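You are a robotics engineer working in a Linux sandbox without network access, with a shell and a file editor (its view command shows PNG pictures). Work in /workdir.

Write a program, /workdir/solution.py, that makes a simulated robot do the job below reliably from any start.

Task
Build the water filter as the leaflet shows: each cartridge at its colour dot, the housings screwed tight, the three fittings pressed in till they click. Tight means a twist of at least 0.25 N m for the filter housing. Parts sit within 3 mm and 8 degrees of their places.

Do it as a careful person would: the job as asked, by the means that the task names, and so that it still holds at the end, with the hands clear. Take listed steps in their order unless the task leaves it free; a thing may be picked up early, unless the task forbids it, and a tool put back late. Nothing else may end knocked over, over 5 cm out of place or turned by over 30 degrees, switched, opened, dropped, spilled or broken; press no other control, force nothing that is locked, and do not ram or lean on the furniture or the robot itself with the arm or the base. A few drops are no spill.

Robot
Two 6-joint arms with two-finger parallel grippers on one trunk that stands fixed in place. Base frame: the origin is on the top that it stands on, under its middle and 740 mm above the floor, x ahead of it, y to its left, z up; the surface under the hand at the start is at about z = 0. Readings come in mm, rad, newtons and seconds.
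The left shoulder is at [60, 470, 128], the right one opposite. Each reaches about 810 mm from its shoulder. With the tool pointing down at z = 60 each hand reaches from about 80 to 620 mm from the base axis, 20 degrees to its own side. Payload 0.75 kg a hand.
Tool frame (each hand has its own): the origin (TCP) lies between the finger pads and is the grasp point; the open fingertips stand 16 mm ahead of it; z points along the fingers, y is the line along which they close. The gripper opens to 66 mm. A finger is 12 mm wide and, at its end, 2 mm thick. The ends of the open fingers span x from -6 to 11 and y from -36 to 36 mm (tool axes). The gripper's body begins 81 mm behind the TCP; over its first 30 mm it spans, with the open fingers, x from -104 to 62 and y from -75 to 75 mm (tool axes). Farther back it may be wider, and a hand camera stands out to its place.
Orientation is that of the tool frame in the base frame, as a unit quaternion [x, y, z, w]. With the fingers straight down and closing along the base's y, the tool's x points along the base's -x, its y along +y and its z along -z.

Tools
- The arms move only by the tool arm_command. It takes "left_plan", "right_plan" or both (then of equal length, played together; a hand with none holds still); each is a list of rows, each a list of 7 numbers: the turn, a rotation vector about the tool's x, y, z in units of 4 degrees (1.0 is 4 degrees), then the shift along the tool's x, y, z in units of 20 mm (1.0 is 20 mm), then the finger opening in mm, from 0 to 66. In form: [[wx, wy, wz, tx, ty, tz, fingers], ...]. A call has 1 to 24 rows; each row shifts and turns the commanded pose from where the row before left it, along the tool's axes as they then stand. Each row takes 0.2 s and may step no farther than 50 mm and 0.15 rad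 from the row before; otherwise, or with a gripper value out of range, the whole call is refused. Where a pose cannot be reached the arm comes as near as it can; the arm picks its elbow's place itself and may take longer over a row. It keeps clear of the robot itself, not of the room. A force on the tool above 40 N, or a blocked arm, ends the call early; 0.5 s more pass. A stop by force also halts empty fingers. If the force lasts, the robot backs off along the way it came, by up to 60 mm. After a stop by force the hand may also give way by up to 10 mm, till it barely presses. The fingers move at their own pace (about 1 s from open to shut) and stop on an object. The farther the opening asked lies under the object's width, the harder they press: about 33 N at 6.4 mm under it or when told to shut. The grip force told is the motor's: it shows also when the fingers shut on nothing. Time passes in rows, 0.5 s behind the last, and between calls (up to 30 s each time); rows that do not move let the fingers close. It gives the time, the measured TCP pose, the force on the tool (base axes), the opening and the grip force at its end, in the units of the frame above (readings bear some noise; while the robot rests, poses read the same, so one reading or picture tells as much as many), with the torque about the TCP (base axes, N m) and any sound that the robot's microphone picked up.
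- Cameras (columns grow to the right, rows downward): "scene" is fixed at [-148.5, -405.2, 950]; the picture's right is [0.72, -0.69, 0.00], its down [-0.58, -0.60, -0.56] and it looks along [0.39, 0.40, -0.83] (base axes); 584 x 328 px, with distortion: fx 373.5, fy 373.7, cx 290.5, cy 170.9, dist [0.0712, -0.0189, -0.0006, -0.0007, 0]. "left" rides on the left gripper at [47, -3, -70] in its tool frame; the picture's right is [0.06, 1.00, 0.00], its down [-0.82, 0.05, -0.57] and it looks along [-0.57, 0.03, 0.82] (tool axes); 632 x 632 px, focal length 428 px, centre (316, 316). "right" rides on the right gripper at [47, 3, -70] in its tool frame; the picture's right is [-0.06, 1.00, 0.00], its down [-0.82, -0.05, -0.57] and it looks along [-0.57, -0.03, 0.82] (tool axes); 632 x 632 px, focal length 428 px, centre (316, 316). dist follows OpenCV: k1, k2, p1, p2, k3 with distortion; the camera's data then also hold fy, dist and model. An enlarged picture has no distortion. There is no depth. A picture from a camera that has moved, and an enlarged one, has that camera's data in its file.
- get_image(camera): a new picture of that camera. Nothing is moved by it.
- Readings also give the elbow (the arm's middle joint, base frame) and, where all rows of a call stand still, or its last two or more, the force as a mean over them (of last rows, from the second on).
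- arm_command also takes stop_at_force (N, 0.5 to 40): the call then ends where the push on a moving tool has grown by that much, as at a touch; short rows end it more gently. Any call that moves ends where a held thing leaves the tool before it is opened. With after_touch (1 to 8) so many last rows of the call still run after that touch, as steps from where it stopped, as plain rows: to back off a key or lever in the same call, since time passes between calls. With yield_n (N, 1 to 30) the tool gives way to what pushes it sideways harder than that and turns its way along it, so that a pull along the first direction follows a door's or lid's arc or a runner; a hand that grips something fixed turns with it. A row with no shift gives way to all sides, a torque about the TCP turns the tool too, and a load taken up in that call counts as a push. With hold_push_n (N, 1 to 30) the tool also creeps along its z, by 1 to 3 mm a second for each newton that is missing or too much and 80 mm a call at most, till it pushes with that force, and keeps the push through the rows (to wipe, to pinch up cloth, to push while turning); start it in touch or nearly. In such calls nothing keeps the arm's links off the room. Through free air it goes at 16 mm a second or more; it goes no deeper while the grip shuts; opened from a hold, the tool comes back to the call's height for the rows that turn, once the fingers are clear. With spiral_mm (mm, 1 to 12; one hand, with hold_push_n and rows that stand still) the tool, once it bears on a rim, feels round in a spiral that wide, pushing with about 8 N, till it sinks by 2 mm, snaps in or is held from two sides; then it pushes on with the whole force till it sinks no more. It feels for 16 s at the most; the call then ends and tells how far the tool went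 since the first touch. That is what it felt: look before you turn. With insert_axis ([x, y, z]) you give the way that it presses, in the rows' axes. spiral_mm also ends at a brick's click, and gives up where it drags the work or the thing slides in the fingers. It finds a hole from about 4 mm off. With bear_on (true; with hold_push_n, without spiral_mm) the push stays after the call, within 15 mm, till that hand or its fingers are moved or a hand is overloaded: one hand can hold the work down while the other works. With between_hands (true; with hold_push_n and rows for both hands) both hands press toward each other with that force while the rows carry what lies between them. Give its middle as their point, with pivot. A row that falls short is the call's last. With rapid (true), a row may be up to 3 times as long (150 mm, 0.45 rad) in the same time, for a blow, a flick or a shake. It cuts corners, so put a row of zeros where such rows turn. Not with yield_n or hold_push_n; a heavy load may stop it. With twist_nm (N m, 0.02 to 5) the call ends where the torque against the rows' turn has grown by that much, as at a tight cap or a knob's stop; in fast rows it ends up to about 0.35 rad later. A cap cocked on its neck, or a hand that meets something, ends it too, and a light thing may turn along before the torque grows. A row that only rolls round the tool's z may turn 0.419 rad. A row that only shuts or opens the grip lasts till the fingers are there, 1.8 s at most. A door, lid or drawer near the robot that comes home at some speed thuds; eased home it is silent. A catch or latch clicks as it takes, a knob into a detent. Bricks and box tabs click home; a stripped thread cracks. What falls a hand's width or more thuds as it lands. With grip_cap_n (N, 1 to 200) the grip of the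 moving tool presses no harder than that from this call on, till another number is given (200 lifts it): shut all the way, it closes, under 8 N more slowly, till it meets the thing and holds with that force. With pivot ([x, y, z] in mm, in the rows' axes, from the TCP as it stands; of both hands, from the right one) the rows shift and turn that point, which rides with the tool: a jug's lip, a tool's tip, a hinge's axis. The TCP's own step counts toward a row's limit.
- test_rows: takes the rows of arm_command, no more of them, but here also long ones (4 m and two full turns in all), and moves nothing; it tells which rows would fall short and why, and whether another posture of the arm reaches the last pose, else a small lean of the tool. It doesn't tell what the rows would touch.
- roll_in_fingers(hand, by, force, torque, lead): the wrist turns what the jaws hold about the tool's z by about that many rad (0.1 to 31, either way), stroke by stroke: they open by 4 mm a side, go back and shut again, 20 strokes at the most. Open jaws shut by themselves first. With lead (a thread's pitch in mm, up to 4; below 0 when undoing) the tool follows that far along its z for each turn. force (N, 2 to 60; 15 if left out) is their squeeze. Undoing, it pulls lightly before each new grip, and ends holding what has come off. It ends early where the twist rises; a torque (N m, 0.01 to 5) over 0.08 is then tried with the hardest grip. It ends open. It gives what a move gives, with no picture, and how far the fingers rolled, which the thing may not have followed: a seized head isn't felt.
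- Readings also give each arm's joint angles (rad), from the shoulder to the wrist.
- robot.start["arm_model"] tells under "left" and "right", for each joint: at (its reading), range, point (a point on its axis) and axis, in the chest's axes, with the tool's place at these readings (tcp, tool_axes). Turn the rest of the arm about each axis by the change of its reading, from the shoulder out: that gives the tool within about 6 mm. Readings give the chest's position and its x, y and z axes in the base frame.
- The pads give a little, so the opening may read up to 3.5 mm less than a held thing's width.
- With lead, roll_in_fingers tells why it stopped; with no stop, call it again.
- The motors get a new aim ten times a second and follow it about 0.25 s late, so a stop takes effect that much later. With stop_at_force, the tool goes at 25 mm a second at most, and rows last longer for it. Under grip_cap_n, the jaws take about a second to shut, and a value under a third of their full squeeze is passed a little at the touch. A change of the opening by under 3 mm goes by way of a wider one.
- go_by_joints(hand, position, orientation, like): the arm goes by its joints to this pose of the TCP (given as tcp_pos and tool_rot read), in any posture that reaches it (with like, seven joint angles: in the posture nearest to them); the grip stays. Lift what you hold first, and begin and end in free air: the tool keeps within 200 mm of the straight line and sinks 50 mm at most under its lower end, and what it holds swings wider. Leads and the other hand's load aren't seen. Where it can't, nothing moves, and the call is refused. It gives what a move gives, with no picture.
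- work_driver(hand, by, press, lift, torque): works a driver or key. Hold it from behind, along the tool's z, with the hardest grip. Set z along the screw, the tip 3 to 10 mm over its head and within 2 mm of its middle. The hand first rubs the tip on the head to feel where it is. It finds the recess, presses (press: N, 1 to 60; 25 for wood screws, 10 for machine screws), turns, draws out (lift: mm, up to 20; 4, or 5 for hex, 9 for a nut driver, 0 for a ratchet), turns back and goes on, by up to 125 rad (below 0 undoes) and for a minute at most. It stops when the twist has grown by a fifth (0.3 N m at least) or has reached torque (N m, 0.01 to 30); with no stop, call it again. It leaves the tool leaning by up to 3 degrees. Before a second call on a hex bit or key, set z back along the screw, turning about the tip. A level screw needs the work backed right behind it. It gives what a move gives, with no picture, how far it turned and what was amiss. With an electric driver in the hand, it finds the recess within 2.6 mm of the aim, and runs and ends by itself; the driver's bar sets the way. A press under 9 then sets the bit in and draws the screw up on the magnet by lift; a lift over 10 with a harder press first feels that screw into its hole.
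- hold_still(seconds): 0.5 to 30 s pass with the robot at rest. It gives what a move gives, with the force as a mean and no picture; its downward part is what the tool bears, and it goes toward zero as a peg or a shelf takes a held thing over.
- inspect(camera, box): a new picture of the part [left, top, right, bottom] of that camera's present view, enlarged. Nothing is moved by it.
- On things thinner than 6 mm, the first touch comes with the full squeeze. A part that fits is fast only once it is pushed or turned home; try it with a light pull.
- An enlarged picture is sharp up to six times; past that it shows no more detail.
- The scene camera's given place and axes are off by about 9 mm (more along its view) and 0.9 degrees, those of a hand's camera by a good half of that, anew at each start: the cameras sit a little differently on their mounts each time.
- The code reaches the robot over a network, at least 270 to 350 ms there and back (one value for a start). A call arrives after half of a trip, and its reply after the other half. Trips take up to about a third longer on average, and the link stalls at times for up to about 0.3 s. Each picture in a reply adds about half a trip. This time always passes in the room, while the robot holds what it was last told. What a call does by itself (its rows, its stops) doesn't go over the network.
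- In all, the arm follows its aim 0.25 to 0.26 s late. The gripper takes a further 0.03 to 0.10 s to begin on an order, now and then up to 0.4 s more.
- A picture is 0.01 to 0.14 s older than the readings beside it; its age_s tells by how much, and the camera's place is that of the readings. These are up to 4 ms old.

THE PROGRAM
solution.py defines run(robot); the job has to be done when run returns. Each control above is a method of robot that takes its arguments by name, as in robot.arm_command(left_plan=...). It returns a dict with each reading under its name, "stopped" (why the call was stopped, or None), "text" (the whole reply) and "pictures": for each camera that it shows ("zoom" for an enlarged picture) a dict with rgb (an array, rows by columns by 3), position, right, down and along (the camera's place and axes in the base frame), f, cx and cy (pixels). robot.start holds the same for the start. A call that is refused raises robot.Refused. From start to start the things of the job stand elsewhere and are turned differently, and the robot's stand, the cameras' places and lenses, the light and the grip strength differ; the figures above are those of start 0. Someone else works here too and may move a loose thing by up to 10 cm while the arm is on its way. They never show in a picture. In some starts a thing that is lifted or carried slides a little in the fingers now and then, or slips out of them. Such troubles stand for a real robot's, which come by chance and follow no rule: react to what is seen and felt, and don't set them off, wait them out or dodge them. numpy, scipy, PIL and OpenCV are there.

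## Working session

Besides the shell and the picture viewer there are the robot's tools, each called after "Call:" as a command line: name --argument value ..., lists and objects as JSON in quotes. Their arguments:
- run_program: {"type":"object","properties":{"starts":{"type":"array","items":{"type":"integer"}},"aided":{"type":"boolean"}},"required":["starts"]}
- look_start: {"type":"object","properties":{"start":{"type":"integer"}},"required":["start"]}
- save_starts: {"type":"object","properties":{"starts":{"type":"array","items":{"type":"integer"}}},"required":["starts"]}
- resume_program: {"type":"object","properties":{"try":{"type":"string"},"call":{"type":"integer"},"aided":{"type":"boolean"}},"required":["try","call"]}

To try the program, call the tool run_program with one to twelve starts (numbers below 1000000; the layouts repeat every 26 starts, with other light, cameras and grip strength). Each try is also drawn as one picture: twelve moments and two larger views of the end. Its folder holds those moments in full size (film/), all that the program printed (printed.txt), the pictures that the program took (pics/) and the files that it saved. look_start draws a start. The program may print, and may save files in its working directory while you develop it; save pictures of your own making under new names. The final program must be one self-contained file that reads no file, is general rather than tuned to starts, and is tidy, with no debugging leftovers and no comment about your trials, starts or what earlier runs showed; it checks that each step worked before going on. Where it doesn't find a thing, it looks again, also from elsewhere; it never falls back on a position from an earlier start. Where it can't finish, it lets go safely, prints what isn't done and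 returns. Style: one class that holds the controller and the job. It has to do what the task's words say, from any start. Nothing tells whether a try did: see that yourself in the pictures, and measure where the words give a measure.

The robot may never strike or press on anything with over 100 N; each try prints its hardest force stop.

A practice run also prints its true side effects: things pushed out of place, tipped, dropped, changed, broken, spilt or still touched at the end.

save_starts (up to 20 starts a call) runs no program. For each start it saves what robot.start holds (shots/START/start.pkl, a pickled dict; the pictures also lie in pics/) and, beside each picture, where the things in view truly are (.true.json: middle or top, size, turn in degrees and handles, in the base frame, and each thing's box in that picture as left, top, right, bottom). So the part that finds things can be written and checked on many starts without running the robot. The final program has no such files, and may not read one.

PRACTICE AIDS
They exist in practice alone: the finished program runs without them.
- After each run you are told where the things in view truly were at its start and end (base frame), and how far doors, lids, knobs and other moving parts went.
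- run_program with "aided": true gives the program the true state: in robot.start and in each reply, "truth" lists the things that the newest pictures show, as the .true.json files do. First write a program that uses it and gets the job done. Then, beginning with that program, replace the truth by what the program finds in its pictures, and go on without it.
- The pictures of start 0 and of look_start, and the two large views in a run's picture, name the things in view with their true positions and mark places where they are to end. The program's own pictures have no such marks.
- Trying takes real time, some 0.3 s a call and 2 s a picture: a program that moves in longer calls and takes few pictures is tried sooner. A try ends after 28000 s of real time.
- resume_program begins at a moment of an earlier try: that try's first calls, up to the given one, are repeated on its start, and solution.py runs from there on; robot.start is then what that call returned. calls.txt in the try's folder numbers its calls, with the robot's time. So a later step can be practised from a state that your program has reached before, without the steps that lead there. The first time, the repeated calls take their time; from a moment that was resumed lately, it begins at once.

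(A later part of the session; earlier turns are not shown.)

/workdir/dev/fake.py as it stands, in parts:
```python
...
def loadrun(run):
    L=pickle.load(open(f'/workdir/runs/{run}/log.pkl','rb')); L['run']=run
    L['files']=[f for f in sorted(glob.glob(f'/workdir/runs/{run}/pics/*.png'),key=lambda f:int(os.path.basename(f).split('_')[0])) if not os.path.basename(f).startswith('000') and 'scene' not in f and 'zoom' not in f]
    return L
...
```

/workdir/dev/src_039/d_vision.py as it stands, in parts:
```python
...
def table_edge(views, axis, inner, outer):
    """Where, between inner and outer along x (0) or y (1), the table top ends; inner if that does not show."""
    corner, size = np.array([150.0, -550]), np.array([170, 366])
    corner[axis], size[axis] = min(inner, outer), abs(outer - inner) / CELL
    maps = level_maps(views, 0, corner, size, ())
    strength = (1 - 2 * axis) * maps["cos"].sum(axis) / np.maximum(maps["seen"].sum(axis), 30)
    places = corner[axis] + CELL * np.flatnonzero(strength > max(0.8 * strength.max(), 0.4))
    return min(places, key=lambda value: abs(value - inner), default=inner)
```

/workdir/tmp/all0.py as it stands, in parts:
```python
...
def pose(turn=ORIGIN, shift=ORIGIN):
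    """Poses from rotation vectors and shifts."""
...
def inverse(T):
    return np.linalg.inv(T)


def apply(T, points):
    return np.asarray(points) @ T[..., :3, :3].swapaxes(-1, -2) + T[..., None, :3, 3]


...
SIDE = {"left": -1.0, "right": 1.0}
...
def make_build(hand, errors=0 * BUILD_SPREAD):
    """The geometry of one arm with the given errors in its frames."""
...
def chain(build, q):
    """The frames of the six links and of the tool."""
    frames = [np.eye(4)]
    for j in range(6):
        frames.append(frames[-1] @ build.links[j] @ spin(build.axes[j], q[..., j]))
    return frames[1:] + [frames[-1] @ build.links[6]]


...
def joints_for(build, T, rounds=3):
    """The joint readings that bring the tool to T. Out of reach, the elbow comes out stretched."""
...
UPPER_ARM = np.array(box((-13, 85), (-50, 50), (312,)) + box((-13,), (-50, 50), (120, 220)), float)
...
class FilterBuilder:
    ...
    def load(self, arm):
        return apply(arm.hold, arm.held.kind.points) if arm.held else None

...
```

```bash
cd /workdir/dev; sed -i 's/max(0.8 \* strength.max(), 0.4))/max(0.8 * strength.max(), 0.2))/' src/d_vision.py; grep -n "robot:" /workdir/runs/039_start130/events.txt | head -8 | cut -c1-330; cat > /tmp/q.py <<'E'
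import sys; sys.path.insert(0,'/workdir/dev')
from fake import *
L=loadrun('039_start130'); b=make_build('left')
bad=[i for i,c in enumerate(L['calls']) if 'blocked' in c['extra'] or 'out of reach' in c['extra']]
for i in range(max(bad[0]-4,0),bad[-1]+5):
    c=L['calls'][i]
    if 'left_joint angles' not in c['r']: continue
    q=np.delete(c['r']['left_joint angles'],2); fr=chain(b,q)
    print(i,c['name'],list(c['args'].items())[:1],q,'aim',c['aim']['left'],fr[-1][:3,3].round(),'elb',fr[2][:3,3].round(),apply(fr[1],UPPER_ARM)[:,1].max().round(),c['r']['left_contact_force'])
E
python /tmp/q.py
```

```text
1:[64]   robot: left hand out of reach, approached as far as the arm can: row 14 (row 14: the arm can't take that pose from this posture; short by 17.0 mm and 0.122 rad)
2:[66]   robot: the left upper arm leant on something, up to 65 N | hardest press of base, trunk or arm so far: 64 N | stops so far: 1 | stopped in row 6 (left hand): the arm was blocked (upper arm on something outside); the commanded pose is now the measured one
3:[67]   robot: the left upper arm leant on something, up to 24 N | hardest press of base, trunk or arm so far: 64 N | stops so far: 1
4:[68]   robot: hardest press of base, trunk or arm so far: 64 N | stops so far: 1
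5:[70]   robot: hardest press of base, trunk or arm so far: 64 N | stops so far: 1
6:[72]   robot: hardest press of base, trunk or arm so far: 64 N | stops so far: 1
7:[73]   robot: hardest press of base, trunk or arm so far: 64 N | stops so far: 1
8:[75]   robot: hardest press of base, trunk or arm so far: 64 N | stops so far: 1
60 arm_command [('left_plan', 13)] [ 0.28 -0.32  1.71  0.43  1.67  2.75] aim [-0.19 -0.78  2.01  0.51  1.55  2.16] [298. 316. 304.] elb [ 25. 480. 432.] 548.0 [-0.6, 0.0, -1.6]
61 arm_command [('left_plan', 12)] [-0.2  -0.77  2.02  0.51  1.55  2.15] aim [-0.19 -0.78  2.01  0.51  1.55  2.16] [253. 409. 314.] elb [-103.  438.  385.] 501.0 [-1.0, -0.3, -1.4]
63 arm_command [('left_plan', 17)] [ 0.04 -0.78  1.37  0.51  1.33  1.86] aim [ 0.11 -0.31  1.34 -0.    1.75  0.01] [222. 370. 577.] elb [-109.  476.  383.] 528.0 [-0.8, -0.1, -1.3]
64 go_by_joints [('hand', 'left')] [ 0.05 -0.78  1.37  0.5   1.33  1.88] aim [-2.72 -0.77  1.37 -2.95  2.44  2.27] [221. 369. 576.] elb [-109.  479.  383.] 532.0 [-0.2, 0.1, 0.1]
65 arm_command [('left_plan', 21)] [ 0.35 -0.77  1.4   0.16  1.25  2.02] aim [-0.19 -0.73  1.91  0.6   1.82  1.9 ] [237. 372. 568.] elb [-95. 527. 385.] 595.0 [0.9, 1.9, -1.2]
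66 go_by_joints [('hand', 'left')] [ 0.35 -0.77  1.4   0.17  1.25  2.03] aim [ 0.29 -0.77  1.4   0.23  1.26  1.98] [237. 372. 568.] elb [-96. 527. 385.] 594.0 [0.0, -0.8, -1.5]
67 arm_command [('left_plan', 16)] [-0.18 -0.99  2.02  0.25  1.7   2.64] aim [-0.18 -0.98  2.    0.26  1.7   2.64] [183. 442. 321.] elb [-155.  432.  342.] 500.0 [-0.1, 1.3, 0.7]
69 arm_command [('left_plan', 21)] [ 0.69 -0.06  1.23  0.41  1.67  2.31] aim [ 0.7  -0.07  1.22  0.42  1.67  2.31] [294. 171. 371.] elb [ 93. 443. 431.] 528.0 [2.2, -0.9, 2.3]
```

```bash
cd /workdir/dev; grep -l "leant" /workdir/runs/0[23]*/events.txt; cat > /tmp/q.py <<'E'
import sys; sys.path.insert(0,'/workdir/dev')
from fake import *
R=[];D=[]
for d in sorted(glob.glob('/workdir/runs/03[79]_*')):
    L=pickle.load(open(d+'/log.pkl','rb'))
    for h in SIDE:
        b=make_build(h); C=[c for c in L['calls'] if c['name']!='get_image']
        q=np.delete([c['r'][h+'_joint angles'] for c in C],2,1); fr=chain(b,q)
        rad=(inverse(fr[0])@fr[4])[:,0,3]; R+=list(zip(rad,fr[-1][:,2,3]))
        T=pose(Rotation.from_quat([c['r'][h+'_tool_rot'] for c in C]).as_rotvec(),[c['r'][h+'_tcp_pos'] for c in C]); D+=list(abs(joints_for(b,T,1)-q).max(1))
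R=np.array(R); print(np.percentile(R[:,0],[0,.01,.1,1,5]),np.percentile(R[R[:,1]<150,0],[0,.1,1,5]),np.percentile(D,[50,99,99.9,99.99,100]))
E
python /tmp/q.py; W=150 ./ev 039_141 'head pan|fit#' | grep -B45 -A6 "SETBACK" | grep -v "\] base"| cut -c1-150
```

```text
/workdir/runs/028_start34/events.txt
/workdir/runs/039_start130/events.txt
[-118.94  -11.11   62.75  214.69  224.82] [137.94 157.65 205.27 251.81] [0.   0.   0.01 3.14 3.16]
[338] hold [0.26 -0.3 0.45 -0.06 0.03 -0.03]
[338] offset [-0.82 -1.6 15.13] tilt [-0.05 0.04 0.12]
[341] lowered to 10.00 [-2.3 -2.48 15.18] [-0.9 -0.6 3.7] sway
[341] hold [0.05 -0.69 0.09 0.14 -0.03 -0.09]
[341] offset [-1.4 -1.35 15.23] tilt [-0.11 0.49 0.72]
[344] lowered to 10.00 [-2.78 -1.26 15.47] [-0.3 -1.4 3.2] sway
[344] hold [0.3 -0.28 0.55 -0.09 0.04 0.08]
[344] offset [-1.44 -1.38 15.3] tilt [-0.05 0.27 1.09]
[350] lowered to 23 [1.49 -0.39 21.93] [-0.3 -0.6 -2.5] 
[350] hold [-0.03 -0.19 -0.05 -0.01 -0.01 0.06]
[350] offset [1.57 -0.04 21.87] tilt [0.39 0.34 0.24]
[352] lowered to 19 [-0.67 0.96 19.51] [1.2 -0.1 -1.1] 
[354] lowered to 10.00 [-0.92 -0.32 15.32] [0.1 -0.7 0.5] 
[354] hold [-0.04 -0.13 -0.07 0.01 0. -0.01]
[354] offset [-0.92 -0. 15.32] tilt [-0.14 0.12 -0.36]
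[357] lowered to 10.00 [-0.68 -1.71 15.53] [-0.4 -0.5 2.3] sway
[357] hold [-0.31 -0.58 -0.6 -0.12 -0.04 0.14]
[357] offset [-1.3 -0.07 15.28] tilt [-0.69 0.64 0.29]
[360] lowered to 10.00 [-0.63 -0.44 15.38] [-2.1 -1. 0.8] sway
[360] hold [-0.12 -0.24 -0.23 -0.06 -0.02 0.06]
[360] offset [-0.85 0.21 15.27] tilt [-1.03 0.69 0.84]
[367] lowered to 23 [0.88 0.75 23.17] [-0.9 -1.3 -1.5] 
[367] hold [-0.02 0.01 -0.03 -0.02 0.01 0.04]
[367] offset [1.64 -0.35 23.04] tilt [0.12 0.09 1.29]
[369] lowered to 19 [-1.07 0.76 18.46] [1. 1.4 -1.4] 
[371] lowered to 10.00 [-0.61 -1.96 14.95] [-0.3 0.5 0.4] 
[371] hold [0. -0.47 0.01 0.12 -0.01 -0.09]
[371] offset [-0.1 -1.11 15.01] tilt [-0.13 0.11 1.32]
[374] lowered to 10.00 [-0.54 -3.32 15.29] [-1.1 0.1 3.1] sway
[374] hold [-0.12 -1.03 -0.24 0.11 -0. 0.04]
[374] offset [-0.05 -1.28 15.21] tilt [-0.37 0.65 1.73]
[377] lowered to 10.00 [-0.43 -1.96 15.33] [-2. 0. -0.2] sway
[377] hold [-0.01 -0.5 -0.01 0.04 -0.01 -0.01]
[377] offset [0.03 -1.06 15.29] tilt [-0.75 0.72 1.89]
[379] SETBACK the housing does not go in
[379] SNAP setback
[385] SNAP hover housing
[386] hold [0.02 0.08 0.04 -0.03 -0. 0.03]
[386] offset [0.39 0.24 117.33] tilt [0.3 -0.42 -0.39]
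[389] lowered to 107 [0.93 0.12 102.67] [-1.5 -0.1 -1.7] 
```

```bash
cd /workdir/dev; ls; wc -l src/*.py; cat src/e_motion.py
```

```text
build.py
c1.py
cal1.py
cal2.py
cal3.py
cal4.py
d2.py
d3.py
d4.py
dims.py
e1.py
e2.py
e3.py
e4.py
e5.py
e6.py
ed.py
ev
f1.py
f2.py
fake.py
final_038.py
fr1.py
fr2.py
fr3.py
geo1.py
geo2.py
j1.py
j2.py
j3.py
k0.py
lib.py
lint.py
m1.py
m2.py
m3.py
m4.py
m5.py
m6.py
m7.py
m8.py
m9.py
multi.py
off.py
p1.py
p2.py
p3.py
p4.py
p5.py
p6.py
p7.py
ps.py
s1.py
s2.py
s3.py
s4.py
s5.py
s6.py
s7.py
s8.py
s9.py
sb
show.py
src
src_030
src_032
src_037
src_038
src_039
t1.py
t2.py
t3.py
u1.py
u10.py
u11.py
u12.py
u13.py
u14.py
u15.py
u16.py
u17.py
u17b.py
u18.py
u19.py
u2.py
u20.py
u3.py
u4.py
u5.py
u6.py
u7.py
u8.py
u9.py
vc.py
vf.py
wrap.py
   222 src/a_geo.py
   113 src/b_shapes.py
   232 src/c_parts.py
   330 src/d_vision.py
   270 src/e_motion.py
   332 src/f_look.py
   130 src/g_plan.py
   220 src/h_act.py
   212 src/i_job.py
  2061 total

# -------------------------------------------------------------------------------------------------------- the job

JOINT_REACH = np.array([500, 500, 400, 200, 250, 150])      # mm by which a rad of each joint counts as travel
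LEAST_STEP = np.array([0.5, 0.5, 0.6, 1.5, 1.2, 5]) * 1e-3  # smaller corrections are lost in a joint's friction
WRIST = np.array([0, 0, 0, 1, 1, 0])
LEAST_MERIT = 0.3
ATTEMPTS = 12
PASSING_COST = 10
TIGHT, PROOF_TURN = 0.38, 0.2                               # a tight housing gives this torque (N m) within this turn
MOST_STRAY, MOST_SWIVEL = 0.1, 0.25                         # rad by which a fitting may point aside, or be turned back
LIGHT_PULL = 4.0                                            # N; more than a part weighs, less than the base
STAND_OFF = moved(-40 * Z)                                  # from a grip, back to where the last look is taken
NOWHERE = moved(-2000 * Z)                                  # the pose of a thing that has not been found


class Setback(Exception):
    """A step did not come off."""


def stray_turn(thing):
    """The angle by which a part on its seat points the wrong way."""
    return 0.0 if thing.kind.is_round else twist(thing.seat)[2]


def is_done(thing):
    """Whether a part is in its place, points the right way, and is fast there if it is to be."""
    return (thing.seat is not None and abs(stray_turn(thing)) <= MOST_STRAY
            and (thing.fast or thing.kind.name not in FASTENED))


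class FilterBuilder:
    """The controller of both arms, and the job."""

    def __init__(self, robot):
        self.robot = robot
        self.left, self.right = self.arms = [
            Record(name=hand, drawn=make_build(hand), build=make_build(hand), trim=ORIGIN, opening=WIDE_OPEN,
                   held=None, hold=None, width=0, bias=np.zeros(6), play=PLAY, view=None) for hand in SIDE]
        self.things, self.base, self.keep_out, self.walls = [], None, UNSURVEYED, ROOM_HIGH.copy()
        self.table, self.whim, self.steps = None, 0.0, []
        self.read(robot.start)
        for arm in self.arms:
            arm.aim, arm.aim_known = self.eased(arm, arm.q), False

    # ---- readings and commands

    def read(self, reply):
        for arm in self.arms:
            turn = Rotation.from_quat(reply[arm.name + "_tool_rot"]).as_rotvec()
            arm.reading = pose(turn, reply[arm.name + "_tcp_pos"])
            arm.q = joints_for(arm.drawn, moved(arm.trim) @ arm.reading, 1)
            arm.gap, arm.force = reply[arm.name + "_finger_gap"], np.array(reply[arm.name + "_contact_force"])
            arm.torque = np.array(reply[arm.name + "_ft_torque"])
        for sound in re.findall(r"\b(snap|pop)\b", reply.get("text") or ""):
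            self.note_catch(sound == "snap")
        return reply

    def note_catch(self, taken):
        """A fitting's catch snaps as it takes and pops as it gives. Notes that for the fitting nearest to a hand."""
        tips = np.array([place(self.tool(arm), 10 * Z) for arm in self.arms])
        fittings = [thing for thing in self.things if thing.kind.name in PORTS and thing.handled]
        rooms = [clearance(tips, [(thing.kind.solid, self.where(thing))], 300.0).min() + 80 * (thing.fast == taken)
                 for thing in fittings]
        if fittings:
            fittings[np.argmin(rooms)].fast = taken

    def other(self, arm):
        return self.right if arm is self.left else self.left

    def tool(self, arm):
        return tool_pose(arm.build, arm.q)

    def send(self, arm, aims, **options):
        """Moves the joints' aims through the given ones, a row each. Gives why the robot stopped, if it did."""
        rows = []
        for aim in aims:
            for parts in itertools.count(1):
                poses = tool_pose(arm.drawn, np.linspace(arm.aim, aim, parts + 1))
                steps = twist(inverse(poses[:-1]) @ poses[1:])
                if norm(steps[:, :3], axis=1).max() < 0.149 and norm(steps[:, 3:], axis=1).max() < 49:
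                    break
            rows += np.c_[steps[:, :3] / np.radians(4), steps[:, 3:] / 20, [arm.opening] * parts].round(8).tolist()
            arm.aim = aim
        for chunk in np.array_split(rows, -(-len(rows) // 24)):
            reply = self.read(self.robot.arm_command(**{arm.name + "_plan": chunk.tolist()}, **options))
            stopped = reply["stopped"] or ("fell short" if "out of reach" in reply["text"] else None)
            if stopped:
                break
        else:
            stopped = "went astray" if abs(self.eased(arm, arm.q) - arm.aim).max() > 0.2 else None
        if stopped:
            arm.aim, arm.aim_known = arm.q + arm.bias, False
        return stopped

    def set_aim(self, arm):
        """Rows only change the robot's aim, so where that is in doubt it is set outright. This needs free air."""
        aim = self.eased(arm, arm.q)
        T = tool_pose(arm.drawn, aim)
        with contextlib.suppress(self.robot.Refused):
            self.read(self.robot.go_by_joints(hand=arm.name, position=T[:3, 3].tolist(),
                                              orientation=Rotation.from_matrix(T[:3, :3]).as_quat().tolist(),
                                              like=np.insert(aim, 2, 0).tolist()))
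            arm.aim, arm.aim_known = aim, True

    def eased(self, arm, q):
        """The aim at which the joints, standing at q, push neither way."""
        return q + arm.bias - sag(arm.drawn, q)

    def leads(self, arm, path):
        """The aims that lead the joints along a path, each ahead by its play; their end, and their last headings."""
        path = np.array([arm.q, *path])
        away = abs(path - arm.q) > LEAST_STEP
        anchor, heading, aims = arm.q, np.sign(path[away.argmax(0), range(6)] - arm.q), []
        for q, offset in zip(path, self.eased(arm, path) - path):
            going = abs(q - anchor) > LEAST_STEP
            anchor, heading = np.where(going, q, anchor), np.where(going, np.sign(q - anchor), heading)
            aims.append(anchor + heading * arm.play + offset)
        return aims, anchor, heading

    def drive(self, arm, path, free=True, fine=False):
        """Moves the joints along a path and eases them. Free moves teach bias and play; fine ones end with a look."""
        aims, end, heading = self.leads(arm, path)
        stopped = self.send(arm, [*aims, aims[-1], aims[-1], self.eased(arm, end)])
        if stopped:
            raise Setback(f"the {arm.name} arm {stopped}")
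        if fine:
            self.look(arm)
        if free:
            miss = np.clip(end - arm.q, -0.012, 0.012)
            arm.bias = np.clip(arm.bias + 0.55 * miss, -0.03, 0.03)
            arm.play = np.clip(arm.play + 0.2 * miss * heading, 0.5 * PLAY, 1.7 * PLAY)

    def set_fingers(self, arm, opening):
        """Lets the arm rest and moves the fingers."""
        rows = 3 + int(min(abs(opening - arm.gap), 25 if opening == 0 else WIDE_OPEN) / 11)
        arm.opening = float(np.clip(opening, 0, WIDE_OPEN))
        self.send(arm, [self.eased(arm, arm.q)] * rows)

    def reach(self, arm, T):
        q = joints_for(arm.build, T)
        if joint_room(q).min() < -0.07:
            raise Setback(f"a pose is out of the {arm.name} arm's reach")
        return q

    def slide(self, arm, T, pace=12.0, free=True):
        """Moves the tool straight to T, by at most pace mm a row."""
        start = self.tool(arm)
        way = twist(inverse(start) @ T)
        shares = paced(max(norm(way[3:]) / pace, norm(way[:3]) / 0.1))
        self.drive(arm, self.reach(arm, start @ untwist(np.outer(shares, way))), free)

    def settle(self, arm, T, point=10 * Z, within=2.0):
        """Brings the tool to T, correcting till the given point of it is within so many mm of its place."""
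        for _ in range(4):
            miss = inverse(T) @ self.tool(arm)
            if norm(place(miss, point) - point) < within and norm(twist(miss)[:3]) < 0.012:
                return
            self.slide(arm, T)

    # ---- keeping clear

    def where(self, thing):
        for arm in self.arms:
            if arm.held is thing:
                return self.tool(arm) @ arm.hold
        return thing.pose if thing.seat is None else self.base.pose @ thing.seat

    def arm_bodies(self, arm, q, gap):
        frames = chain(arm.build, q)
        rods = [(a[0], b[0], radius, radius, 0) for a, b, radius in limbs(frames)]
        bounds = [(*(end + side), 0, 0, 0, 0) for rod in rods for end in rod[:2] for side in (-40, 40)]
        return [(hand_shape(round(gap)), frames[-1]), (make_shape(rods, skin=bounds), np.eye(4))]

    def bodies(self, arm=None, but=(), keep_out=True):
        """All that stands in the room, but for some things; for an arm also the other arm."""
        things = [thing for thing in self.things if not any(thing is spared for spared in (*but, arm and arm.held))]
        bodies = FIXTURES + self.keep_out * keep_out + [(thing.kind.solid, self.where(thing)) for thing in things]
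        if arm:
            bodies += self.arm_bodies(self.other(arm), self.other(arm).q, self.other(arm).gap)
        return bodies

    def free_room(self, points, bodies, far):
        return np.minimum(clearance(points, bodies, far), np.minimum(points - ROOM_LOW, self.walls - points).min(-1))

    def rooms(self, arm, q, gap, bodies, load=None, thinning=1, far=46.5):
        """For each posture the room (mm) at points of arm, hand and load, and the room that each point needs."""
        frames = chain(arm.build, np.atleast_2d(q))
        hand = hand_shape(round(gap)).skin[::thinning, :3]
        points, (upper, fore, wrist) = apply(frames[-1], hand), limbs(frames)
        parts = [(self.free_room(points, bodies, far), hand_margin(hand)),
                 (limb_distance(points[:, ::2], *upper), 8), (3 * limb_distance(points[:, ::2], *fore), 1),
                 (self.free_room(apply(frames[1], UPPER_ARM), (), far), 6)]
        for start, end, radius in (fore, wrist):
            core = start + (end - start) * np.linspace(0, 1, 9)[:, None]
            parts.append((self.free_room(core, bodies, radius + far) - radius, 6))
        if load is not None:
            parts.append((self.free_room(apply(frames[-1], load), bodies, far), 1))
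        return (np.hstack([room for room, _ in parts]),
                np.hstack([np.broadcast_to(need, room.shape[1]) for room, need in parts]))

    def leeway(self, *args):
        """For each posture the least room (mm, up to 40) that there is to spare."""
        return np.subtract(*self.rooms(*args)).min(1)

    def load(self, arm):
        return apply(arm.hold, arm.held.kind.points) if arm.held else None

    def route(self, arm, goal, berth, narrows):
        """Postures through which the arm comes to the goal, or None. It keeps the berth but in narrows at both ends."""
        bodies, load, ends = self.bodies(arm), self.load(arm), np.array([arm.q, goal])
        end_room, tools = self.leeway(arm, ends, arm.gap, bodies, load, 2), tool_pose(arm.build, ends)

        def clear(q):
            away = np.maximum(norm((q[:, None] - ends) * JOINT_REACH, axis=-1) - narrows, 0)
            least = np.minimum(berth, (end_room - 2 + away / 12).min(1))
            return self.leeway(arm, q, arm.gap, bodies, load, 2) >= least

        aside = [moved(h * Z) @ tools @ moved(-back * Z) for h in (0, 60, 130, 220) for back in (0, 60, 130)][1:]
        mixed = ends[0] + RANDOM.uniform(-0.1, 1.1, (50, 6)) * (ends[1] - ends[0]) + RANDOM.normal(0, 0.15, (50, 6))
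        lifted = np.r_[ends, ends, mixed]
        lifted[:, 1] -= np.r_[0.2, 0.2, 0.45, 0.45, RANDOM.uniform(0, 0.7, 50)]
        nodes = np.clip(np.r_[joints_for(arm.build, np.concatenate(aside)), lifted], JOINT_LOW, JOINT_HIGH)
        nodes = np.r_[ends, nodes[clear(nodes)][:45]]
        apart = norm((nodes[:, None] - nodes) * JOINT_REACH, axis=-1)
        queue, reached = [(0, 0, [0])], set()
        while queue:
            _, cost, way = heapq.heappop(queue)
            if way[-1] in reached or len(way) > 1 and not all(
                    clear(np.linspace(*nodes[way[-2:]], int(apart[way[-2], way[-1]] / step) + 3)).all()
                    for step in (90, 15)):
                continue
            if way[-1] == 1:
                return nodes[way]
            reached.add(way[-1])
            for node in set(range(len(nodes))) - reached:
                further = cost + apart[way[-1], node] + 80
                heapq.heappush(queue, (further + apart[node, 1], further, way + [node]))
        return None

    def travel(self, arm, goal):
        """Takes the arm through free air to a posture."""
        if not arm.aim_known:
            self.set_aim(arm)
        if norm((goal - arm.q) * JOINT_REACH) < 4:
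            return
        for berth, narrows, pace in ((20, 0, 1), (10, 0, 1), (10, 150, 0.5), (8, 400, 0.35)):
            if (way := self.route(arm, goal, berth, narrows)) is not None:
                break
        else:
            raise Setback(f"there is no free way for the {arm.name} arm")
        path = []
        for a, b in itertools.pairwise(way):
            poses = tool_pose(arm.drawn, np.linspace(a, b, 11))
            steps = twist(inverse(poses[:-1]) @ poses[1:])
            rows = 10 * max(norm(steps[:, 3:], axis=1).max() / 40, norm(steps[:, :3], axis=1).max() / 0.14)
            path += list(a + np.outer(paced(rows / pace), b - a))
        self.drive(arm, path)

    def park(self, arm):
        """Takes the arm up and out of the other's way."""
        parked = np.array([0.1, -0.3, 1.35, 0, 1.75, 0])
        if norm((parked - arm.q) * JOINT_REACH) > 30:
            self.travel(arm, parked)

    def park_both(self):
        for arm in self.arms * 2:
            with contextlib.suppress(Setback):
                self.park(arm)
```

```bash
cd /workdir/dev; cat src/a_geo.py; cat fake.py
```

```text
"""Builds the water filter with two arms and their hand cameras.

The arms first calibrate themselves on pictures of the filter's base and survey the table. Each part is then found
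by fitting its outline to pictures, picked up, passed from hand to hand where reach or attitude ask for it, put in
its place, screwed or pressed home, and checked. Lengths are in mm, angles in rad, and poses are 4 x 4 matrices.
"""
import contextlib
import functools
import heapq
import itertools
import re
from types import SimpleNamespace as Record

import cv2
import numpy as np
from scipy.spatial import ConvexHull
from scipy.spatial.transform import Rotation

# ---------------------------------------------------------------------------------------------------------- poses

X, Y, Z = np.eye(3)
ORIGIN = np.zeros(3)
norm = np.linalg.norm


def unit(v):
    return v / np.maximum(norm(v, axis=-1, keepdims=True), 1e-12)


def ramp(x, zero, one):
    return np.clip((x - zero) / (one - zero), 0, 1)


def round_angles(count):
    return np.arange(count) * 2 * np.pi / count


def pose(turn=ORIGIN, shift=ORIGIN):
    """Poses from rotation vectors and shifts."""
    turn, shift = np.broadcast_arrays(np.asarray(turn, float), np.asarray(shift, float))
    angle = norm(turn, axis=-1)[..., None, None]
    K = np.zeros(turn.shape[:-1] + (4, 4))
    K[..., [2, 0, 1], [1, 2, 0]] = unit(turn)
    K = K - K.swapaxes(-1, -2)
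    T = np.eye(4) + np.sin(angle) * K + (1 - np.cos(angle)) * (K @ K)
    T[..., :3, 3] = shift
    return T


def spin(axis, angle):
    return pose(np.multiply.outer(angle, axis))


def moved(shift):
    return pose(shift=shift)


def frame(y, z, origin=ORIGIN):
    """Poses from their y and z axes."""
    columns = np.stack(np.broadcast_arrays(np.cross(y, z), y, z, origin), -1)
    return np.concatenate([columns, np.broadcast_to([0, 0, 0, 1.0], columns.shape[:-2] + (1, 4))], -2)


def inverse(T):
    return np.linalg.inv(T)


def apply(T, points):
    return np.asarray(points) @ T[..., :3, :3].swapaxes(-1, -2) + T[..., None, :3, 3]


def place(T, point):
    return T[..., :3, :3] @ np.asarray(point, float) + T[..., :3, 3]


def twist(T):
    """Rotation vectors and shifts of poses, six numbers each."""
    return np.concatenate([Rotation.from_matrix(T[..., :3, :3]).as_rotvec(), T[..., :3, 3]], -1)


def untwist(v):
    return pose(v[..., :3], v[..., 3:])


def adjoint(T):
    """Carries a small twist from the frame T into its parent."""
    R = T[:3, :3]
    return np.block([[R, np.zeros((3, 3))], [np.cross(T[:3, 3], R.T).T, R]])


def levelled(T):
    """The pose set flat on the table."""
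    return pose(np.arctan2(T[1, 0], T[0, 0]) * Z, T[:3, 3] * (1, 1, 0))


def paced(rows):
    """The shares of a way that are done after each row, with a soft start and end; at full pace it takes rows."""
    count = int(rows + min(2 * np.sqrt(rows), 2)) + 1
    speed = np.minimum(np.minimum(np.arange(count), np.arange(count)[::-1]) + 1, 3)
    return np.cumsum(speed) / speed.sum()


def angle_between(a, b):
    return np.arccos(np.clip((unit(a) * unit(b)).sum(-1), -1, 1))


# ----------------------------------------------------------------------------------------------------------- arms

SIDE = {"left": -1.0, "right": 1.0}
MOUNT = {"left": pose((-0.4905, -0.4616, 1.4583), (47.0, -2.75, -70.5)),
         "right": pose((-0.4691, -0.4984, 1.5747), (47.0, 2.75, -70.5))}
LINKS = np.array([(0, 0, 0), (0, 0, 0), (59.55, 0, 300), (0, 0, 200), (0, 0, 100), (0, 0, 70), (0, 0, 129.8)])
MASSES = (0.8, 0.79, 0.32, 0.41, 0.115, 0.75)
MASS_CENTRES = ((0, 0, 0), (20, 0, 206), (0, 0, 106), (0, 0, 51), (0, 0, 47), (-10, 0, 40))
# The joints keep to a box that leaves out the stretched elbow and the straight wrist.
JOINT_LOW = np.array([-2.2, -1.45, 0.40, -2.9, 0.3, -2.95])
JOINT_HIGH = np.array([2.2, 1.17, 2.85, 2.9, 2.12, 2.95])
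SAG = np.array([0, 2.4, 2.4, 12, 12, 0]) * 1e-3             # rad per N m of the arm's own weight
PLAY = np.array([6, 11, 7, 2.5, 2, 5]) * 1e-3               # rad by which friction holds a joint behind its aim
STIFFNESS = np.array([150.0, 250, 225, 60, 106, 40])        # N m per rad
# How far the frames of the six joints, the tool and the camera may lie from the drawing: turns, then shifts.
BUILD_SPREAD = np.array([[0.007, 0.007, 0.016, 5, 5, 4], [0.0015, 0.015, 0.0015, 0.5, 0.5, 0.5],
                         [0.0015, 0.015, 0.0015, 0.5, 0.5, 0.5], [0.0015, 0.0015, 0.05, 0.5, 0.5, 0.5],
                         [0.0015, 0.05, 0.0015, 0.5, 0.5, 0.5], [0.0015, 0.0015, 0.05, 0.5, 0.5, 0.5],
                         [0.003, 0.003, 0.001, 0.5, 0.5, 0.2], [0.012, 0.012, 0.012, 5, 5, 9]])


def make_build(hand, errors=0 * BUILD_SPREAD):
    """The geometry of one arm with the given errors in its frames."""
    side = SIDE[hand]
    shoulder = np.array([60, -470 * side, 128])
    axes = np.array([side * Z, Y, Y, side * Z, Y, side * Z])
    links = moved(LINKS)
    links[0] = moved(shoulder)
    return Record(side=side, shoulder=shoulder, axes=axes, links=links @ untwist(errors[:7]), errors=errors,
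                  offsets=(errors[:6, :3] * axes).sum(1), mount=MOUNT[hand] @ untwist(errors[7]))


def chain(build, q):
    """The frames of the six links and of the tool."""
    frames = [np.eye(4)]
    for j in range(6):
        frames.append(frames[-1] @ build.links[j] @ spin(build.axes[j], q[..., j]))
    return frames[1:] + [frames[-1] @ build.links[6]]


def tool_pose(build, q):
    return chain(build, q)[-1]


def joints_for(build, T, rounds=3):
    """The joint readings that bring the tool to T. Out of reach, the elbow comes out stretched."""
    upper, bend, fore = norm(LINKS[2]), np.arctan2(LINKS[2, 0], LINKS[2, 2]), LINKS[3:5, 2].sum()
    aim, side = T, build.side
    for remaining in range(rounds, 0, -1):
        x, y, z = np.moveaxis(place(aim, -LINKS[5:].sum(0)) - build.shoulder, -1, 0)
        elbow = np.arccos(np.clip((x * x + y * y + z * z - upper ** 2 - fore ** 2) / (2 * upper * fore), -1, 1))
        lift = np.arctan2(np.hypot(x, y), z) - np.arctan2(fore * np.sin(elbow), upper + fore * np.cos(elbow))
        swing = np.arctan2(y, x)
        M = spin(Y, -lift - elbow) @ spin(Z, -swing) @ aim
        q = np.stack([side * swing, lift - bend, elbow + bend, side * np.arctan2(M[..., 1, 2], M[..., 0, 2]),
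                      np.arccos(np.clip(M[..., 2, 2], -1, 1)), side * np.arctan2(M[..., 2, 1], -M[..., 2, 0])], -1)
        q = q - build.offsets
        if remaining > 1:
            aim = np.where(elbow[..., None, None] > 0, T @ inverse(tool_pose(build, q)) @ aim, aim)
    return q


def joint_room(q):
    """How far the joints lie inside their box; below zero they lie outside."""
    return np.minimum(q - JOINT_LOW, JOINT_HIGH - q).min(-1)


def joint_torques(build, frames, point, force, upto=6):
    """Torques (N m) that a force at a point puts on the first joints."""
    return np.stack([(np.cross(point - F[..., :3, 3], force) * (F[..., :3, :3] @ axis)).sum(-1) * (j < upto) / 1000
                     for j, (F, axis) in enumerate(zip(frames, build.axes))], -1)


def sag(build, q):
    """How far the joints sink from their aims under the arm's weight."""
    frames = chain(build, q)
    return SAG * sum(joint_torques(build, frames, place(frames[k], MASS_CENTRES[k]), -9.81 * MASSES[k] * Z, k + 1)
                     for k in range(1, 6))


def bearing(build, q, force):
    """How far the joints' aims must lie from q for the tool to bear down with a force."""
    frames = chain(build, q)
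    return joint_torques(build, frames, frames[-1][..., :3, 3], -force * Z) / STIFFNESS


def calibrate(sightings, base):
    """Both arms' builds and the base's pose that best explain sightings of the base and of the fingers.

    A sighting has the hand, its joint readings (None for the fingers), the thing's pose in the camera's frame and
    the weights of a twist in the thing's frame. Also gives each sighting's miss in standard deviations.
    """
    spread = np.r_[BUILD_SPREAD.ravel(), BUILD_SPREAD.ravel(), 1e-5, 1e-5, 1, 300, 300, 1e-3]
    state, misses = np.zeros(len(spread)), np.zeros(len(sightings))
    for round_ in range(7):
        values = (state * spread).reshape(-1, 6)
        builds = {hand: make_build(hand, values[8 * k:8 * k + 8]) for k, hand in enumerate(SIDE)}
        placed = base @ untwist(values[-1])
        normal, pull = np.eye(len(state)), -state
        for i, sighting in enumerate(sightings):
            build, first = builds[sighting.hand], 8 * list(SIDE).index(sighting.hand)
            J, frames, thing = np.zeros((6, len(values), 6)), {7: build.mount}, np.eye(4)
            if sighting.q is not None:
                frames = dict(enumerate(np.array([np.eye(4)] + chain(build, sighting.q)) @ [*build.links, build.mount]))
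                J[:, -1], thing = -np.eye(6), placed
            for k, F in frames.items():
                J[:, first + k] = adjoint(inverse(thing) @ F)
            J = sighting.weights @ J.reshape(6, -1) * spread
            miss = sighting.weights @ twist(inverse(thing) @ frames[7] @ sighting.pose)
            misses[i] = norm(miss)
            trust = 1 / (1 + misses[i] ** 2 / 25) if round_ > 1 else 1
            normal, pull = normal + trust * J.T @ J, pull - trust * J.T @ miss
        state = state + np.linalg.solve(normal, pull)
    return builds, placed, misses


"""kinematic stand-in for the robot, to try code paths offline"""
import os; os.environ['PARTS']='abcdefghijk'
from lib import *
import lib
exec(open('/workdir/dev/wrap.py').read(),vars(lib)); from lib import *
class Fake:
    class Refused(Exception): pass
    def __init__(s):
        s.T={h:pose(np.pi*Y,(340,-170*SIDE[h],240)) for h in SIDE}; s.gap={h:66 for h in SIDE}; s.start=s.reply(); s.rows=0
    def reply(s):
        r=dict(stopped=None,text='')
        for h in SIDE: r.update({h+'_tool_rot':Rotation.from_matrix(s.T[h][:3,:3]).as_quat(),h+'_tcp_pos':s.T[h][:3,3],h+'_finger_gap':s.gap[h],h+'_contact_force':[0]*3,h+'_ft_torque':[0]*3})
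        return r
    def arm_command(s,**k):
        for h in SIDE:
            for r in k.get(h+'_plan',[]): s.T[h]=s.T[h]@pose(np.radians(4)*np.array(r[:3]),20*np.array(r[3:6])); s.gap[h]=r[6]; s.rows+=1
        return s.reply()
    def go_by_joints(s,hand,position,orientation,like):
        s.T[hand]=pose(Rotation.from_quat(orientation).as_rotvec(),position); return s.reply()
def loadrun(run):
    L=pickle.load(open(f'/workdir/runs/{run}/log.pkl','rb')); L['run']=run
    L['files']=[f for f in sorted(glob.glob(f'/workdir/runs/{run}/pics/*.png'),key=lambda f:int(os.path.basename(f).split('_')[0])) if not os.path.basename(f).startswith('000') and 'scene' not in f and 'zoom' not in f]
    return L
def getview(L,i):
    d=L['views'][i]; p=dict(L['calls'][d['call']-1]['pics'][d['hand']]); p['rgb']=cv2.imread(L['files'][i-len(L['views'])])[...,::-1]
    v=make_view(p,d['tool'],d['mount'],d['gap']); v.index=i; v.hand=d['hand']; return v
def getjob(L,tag='end'):
    job=FilterBuilder(Fake()); restore(job,[s for s in L['snaps'] if tag in(s[1],s[0])][0][2]); return job
def truth(L,last=False):
    seen={}
    for c in L['calls']:
        for t in c['r'].get('truth') or []:
            seen[(t['name'],tuple(np.round(np.array(t['centre'])/3)))]=t
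    return list(seen.values())
```

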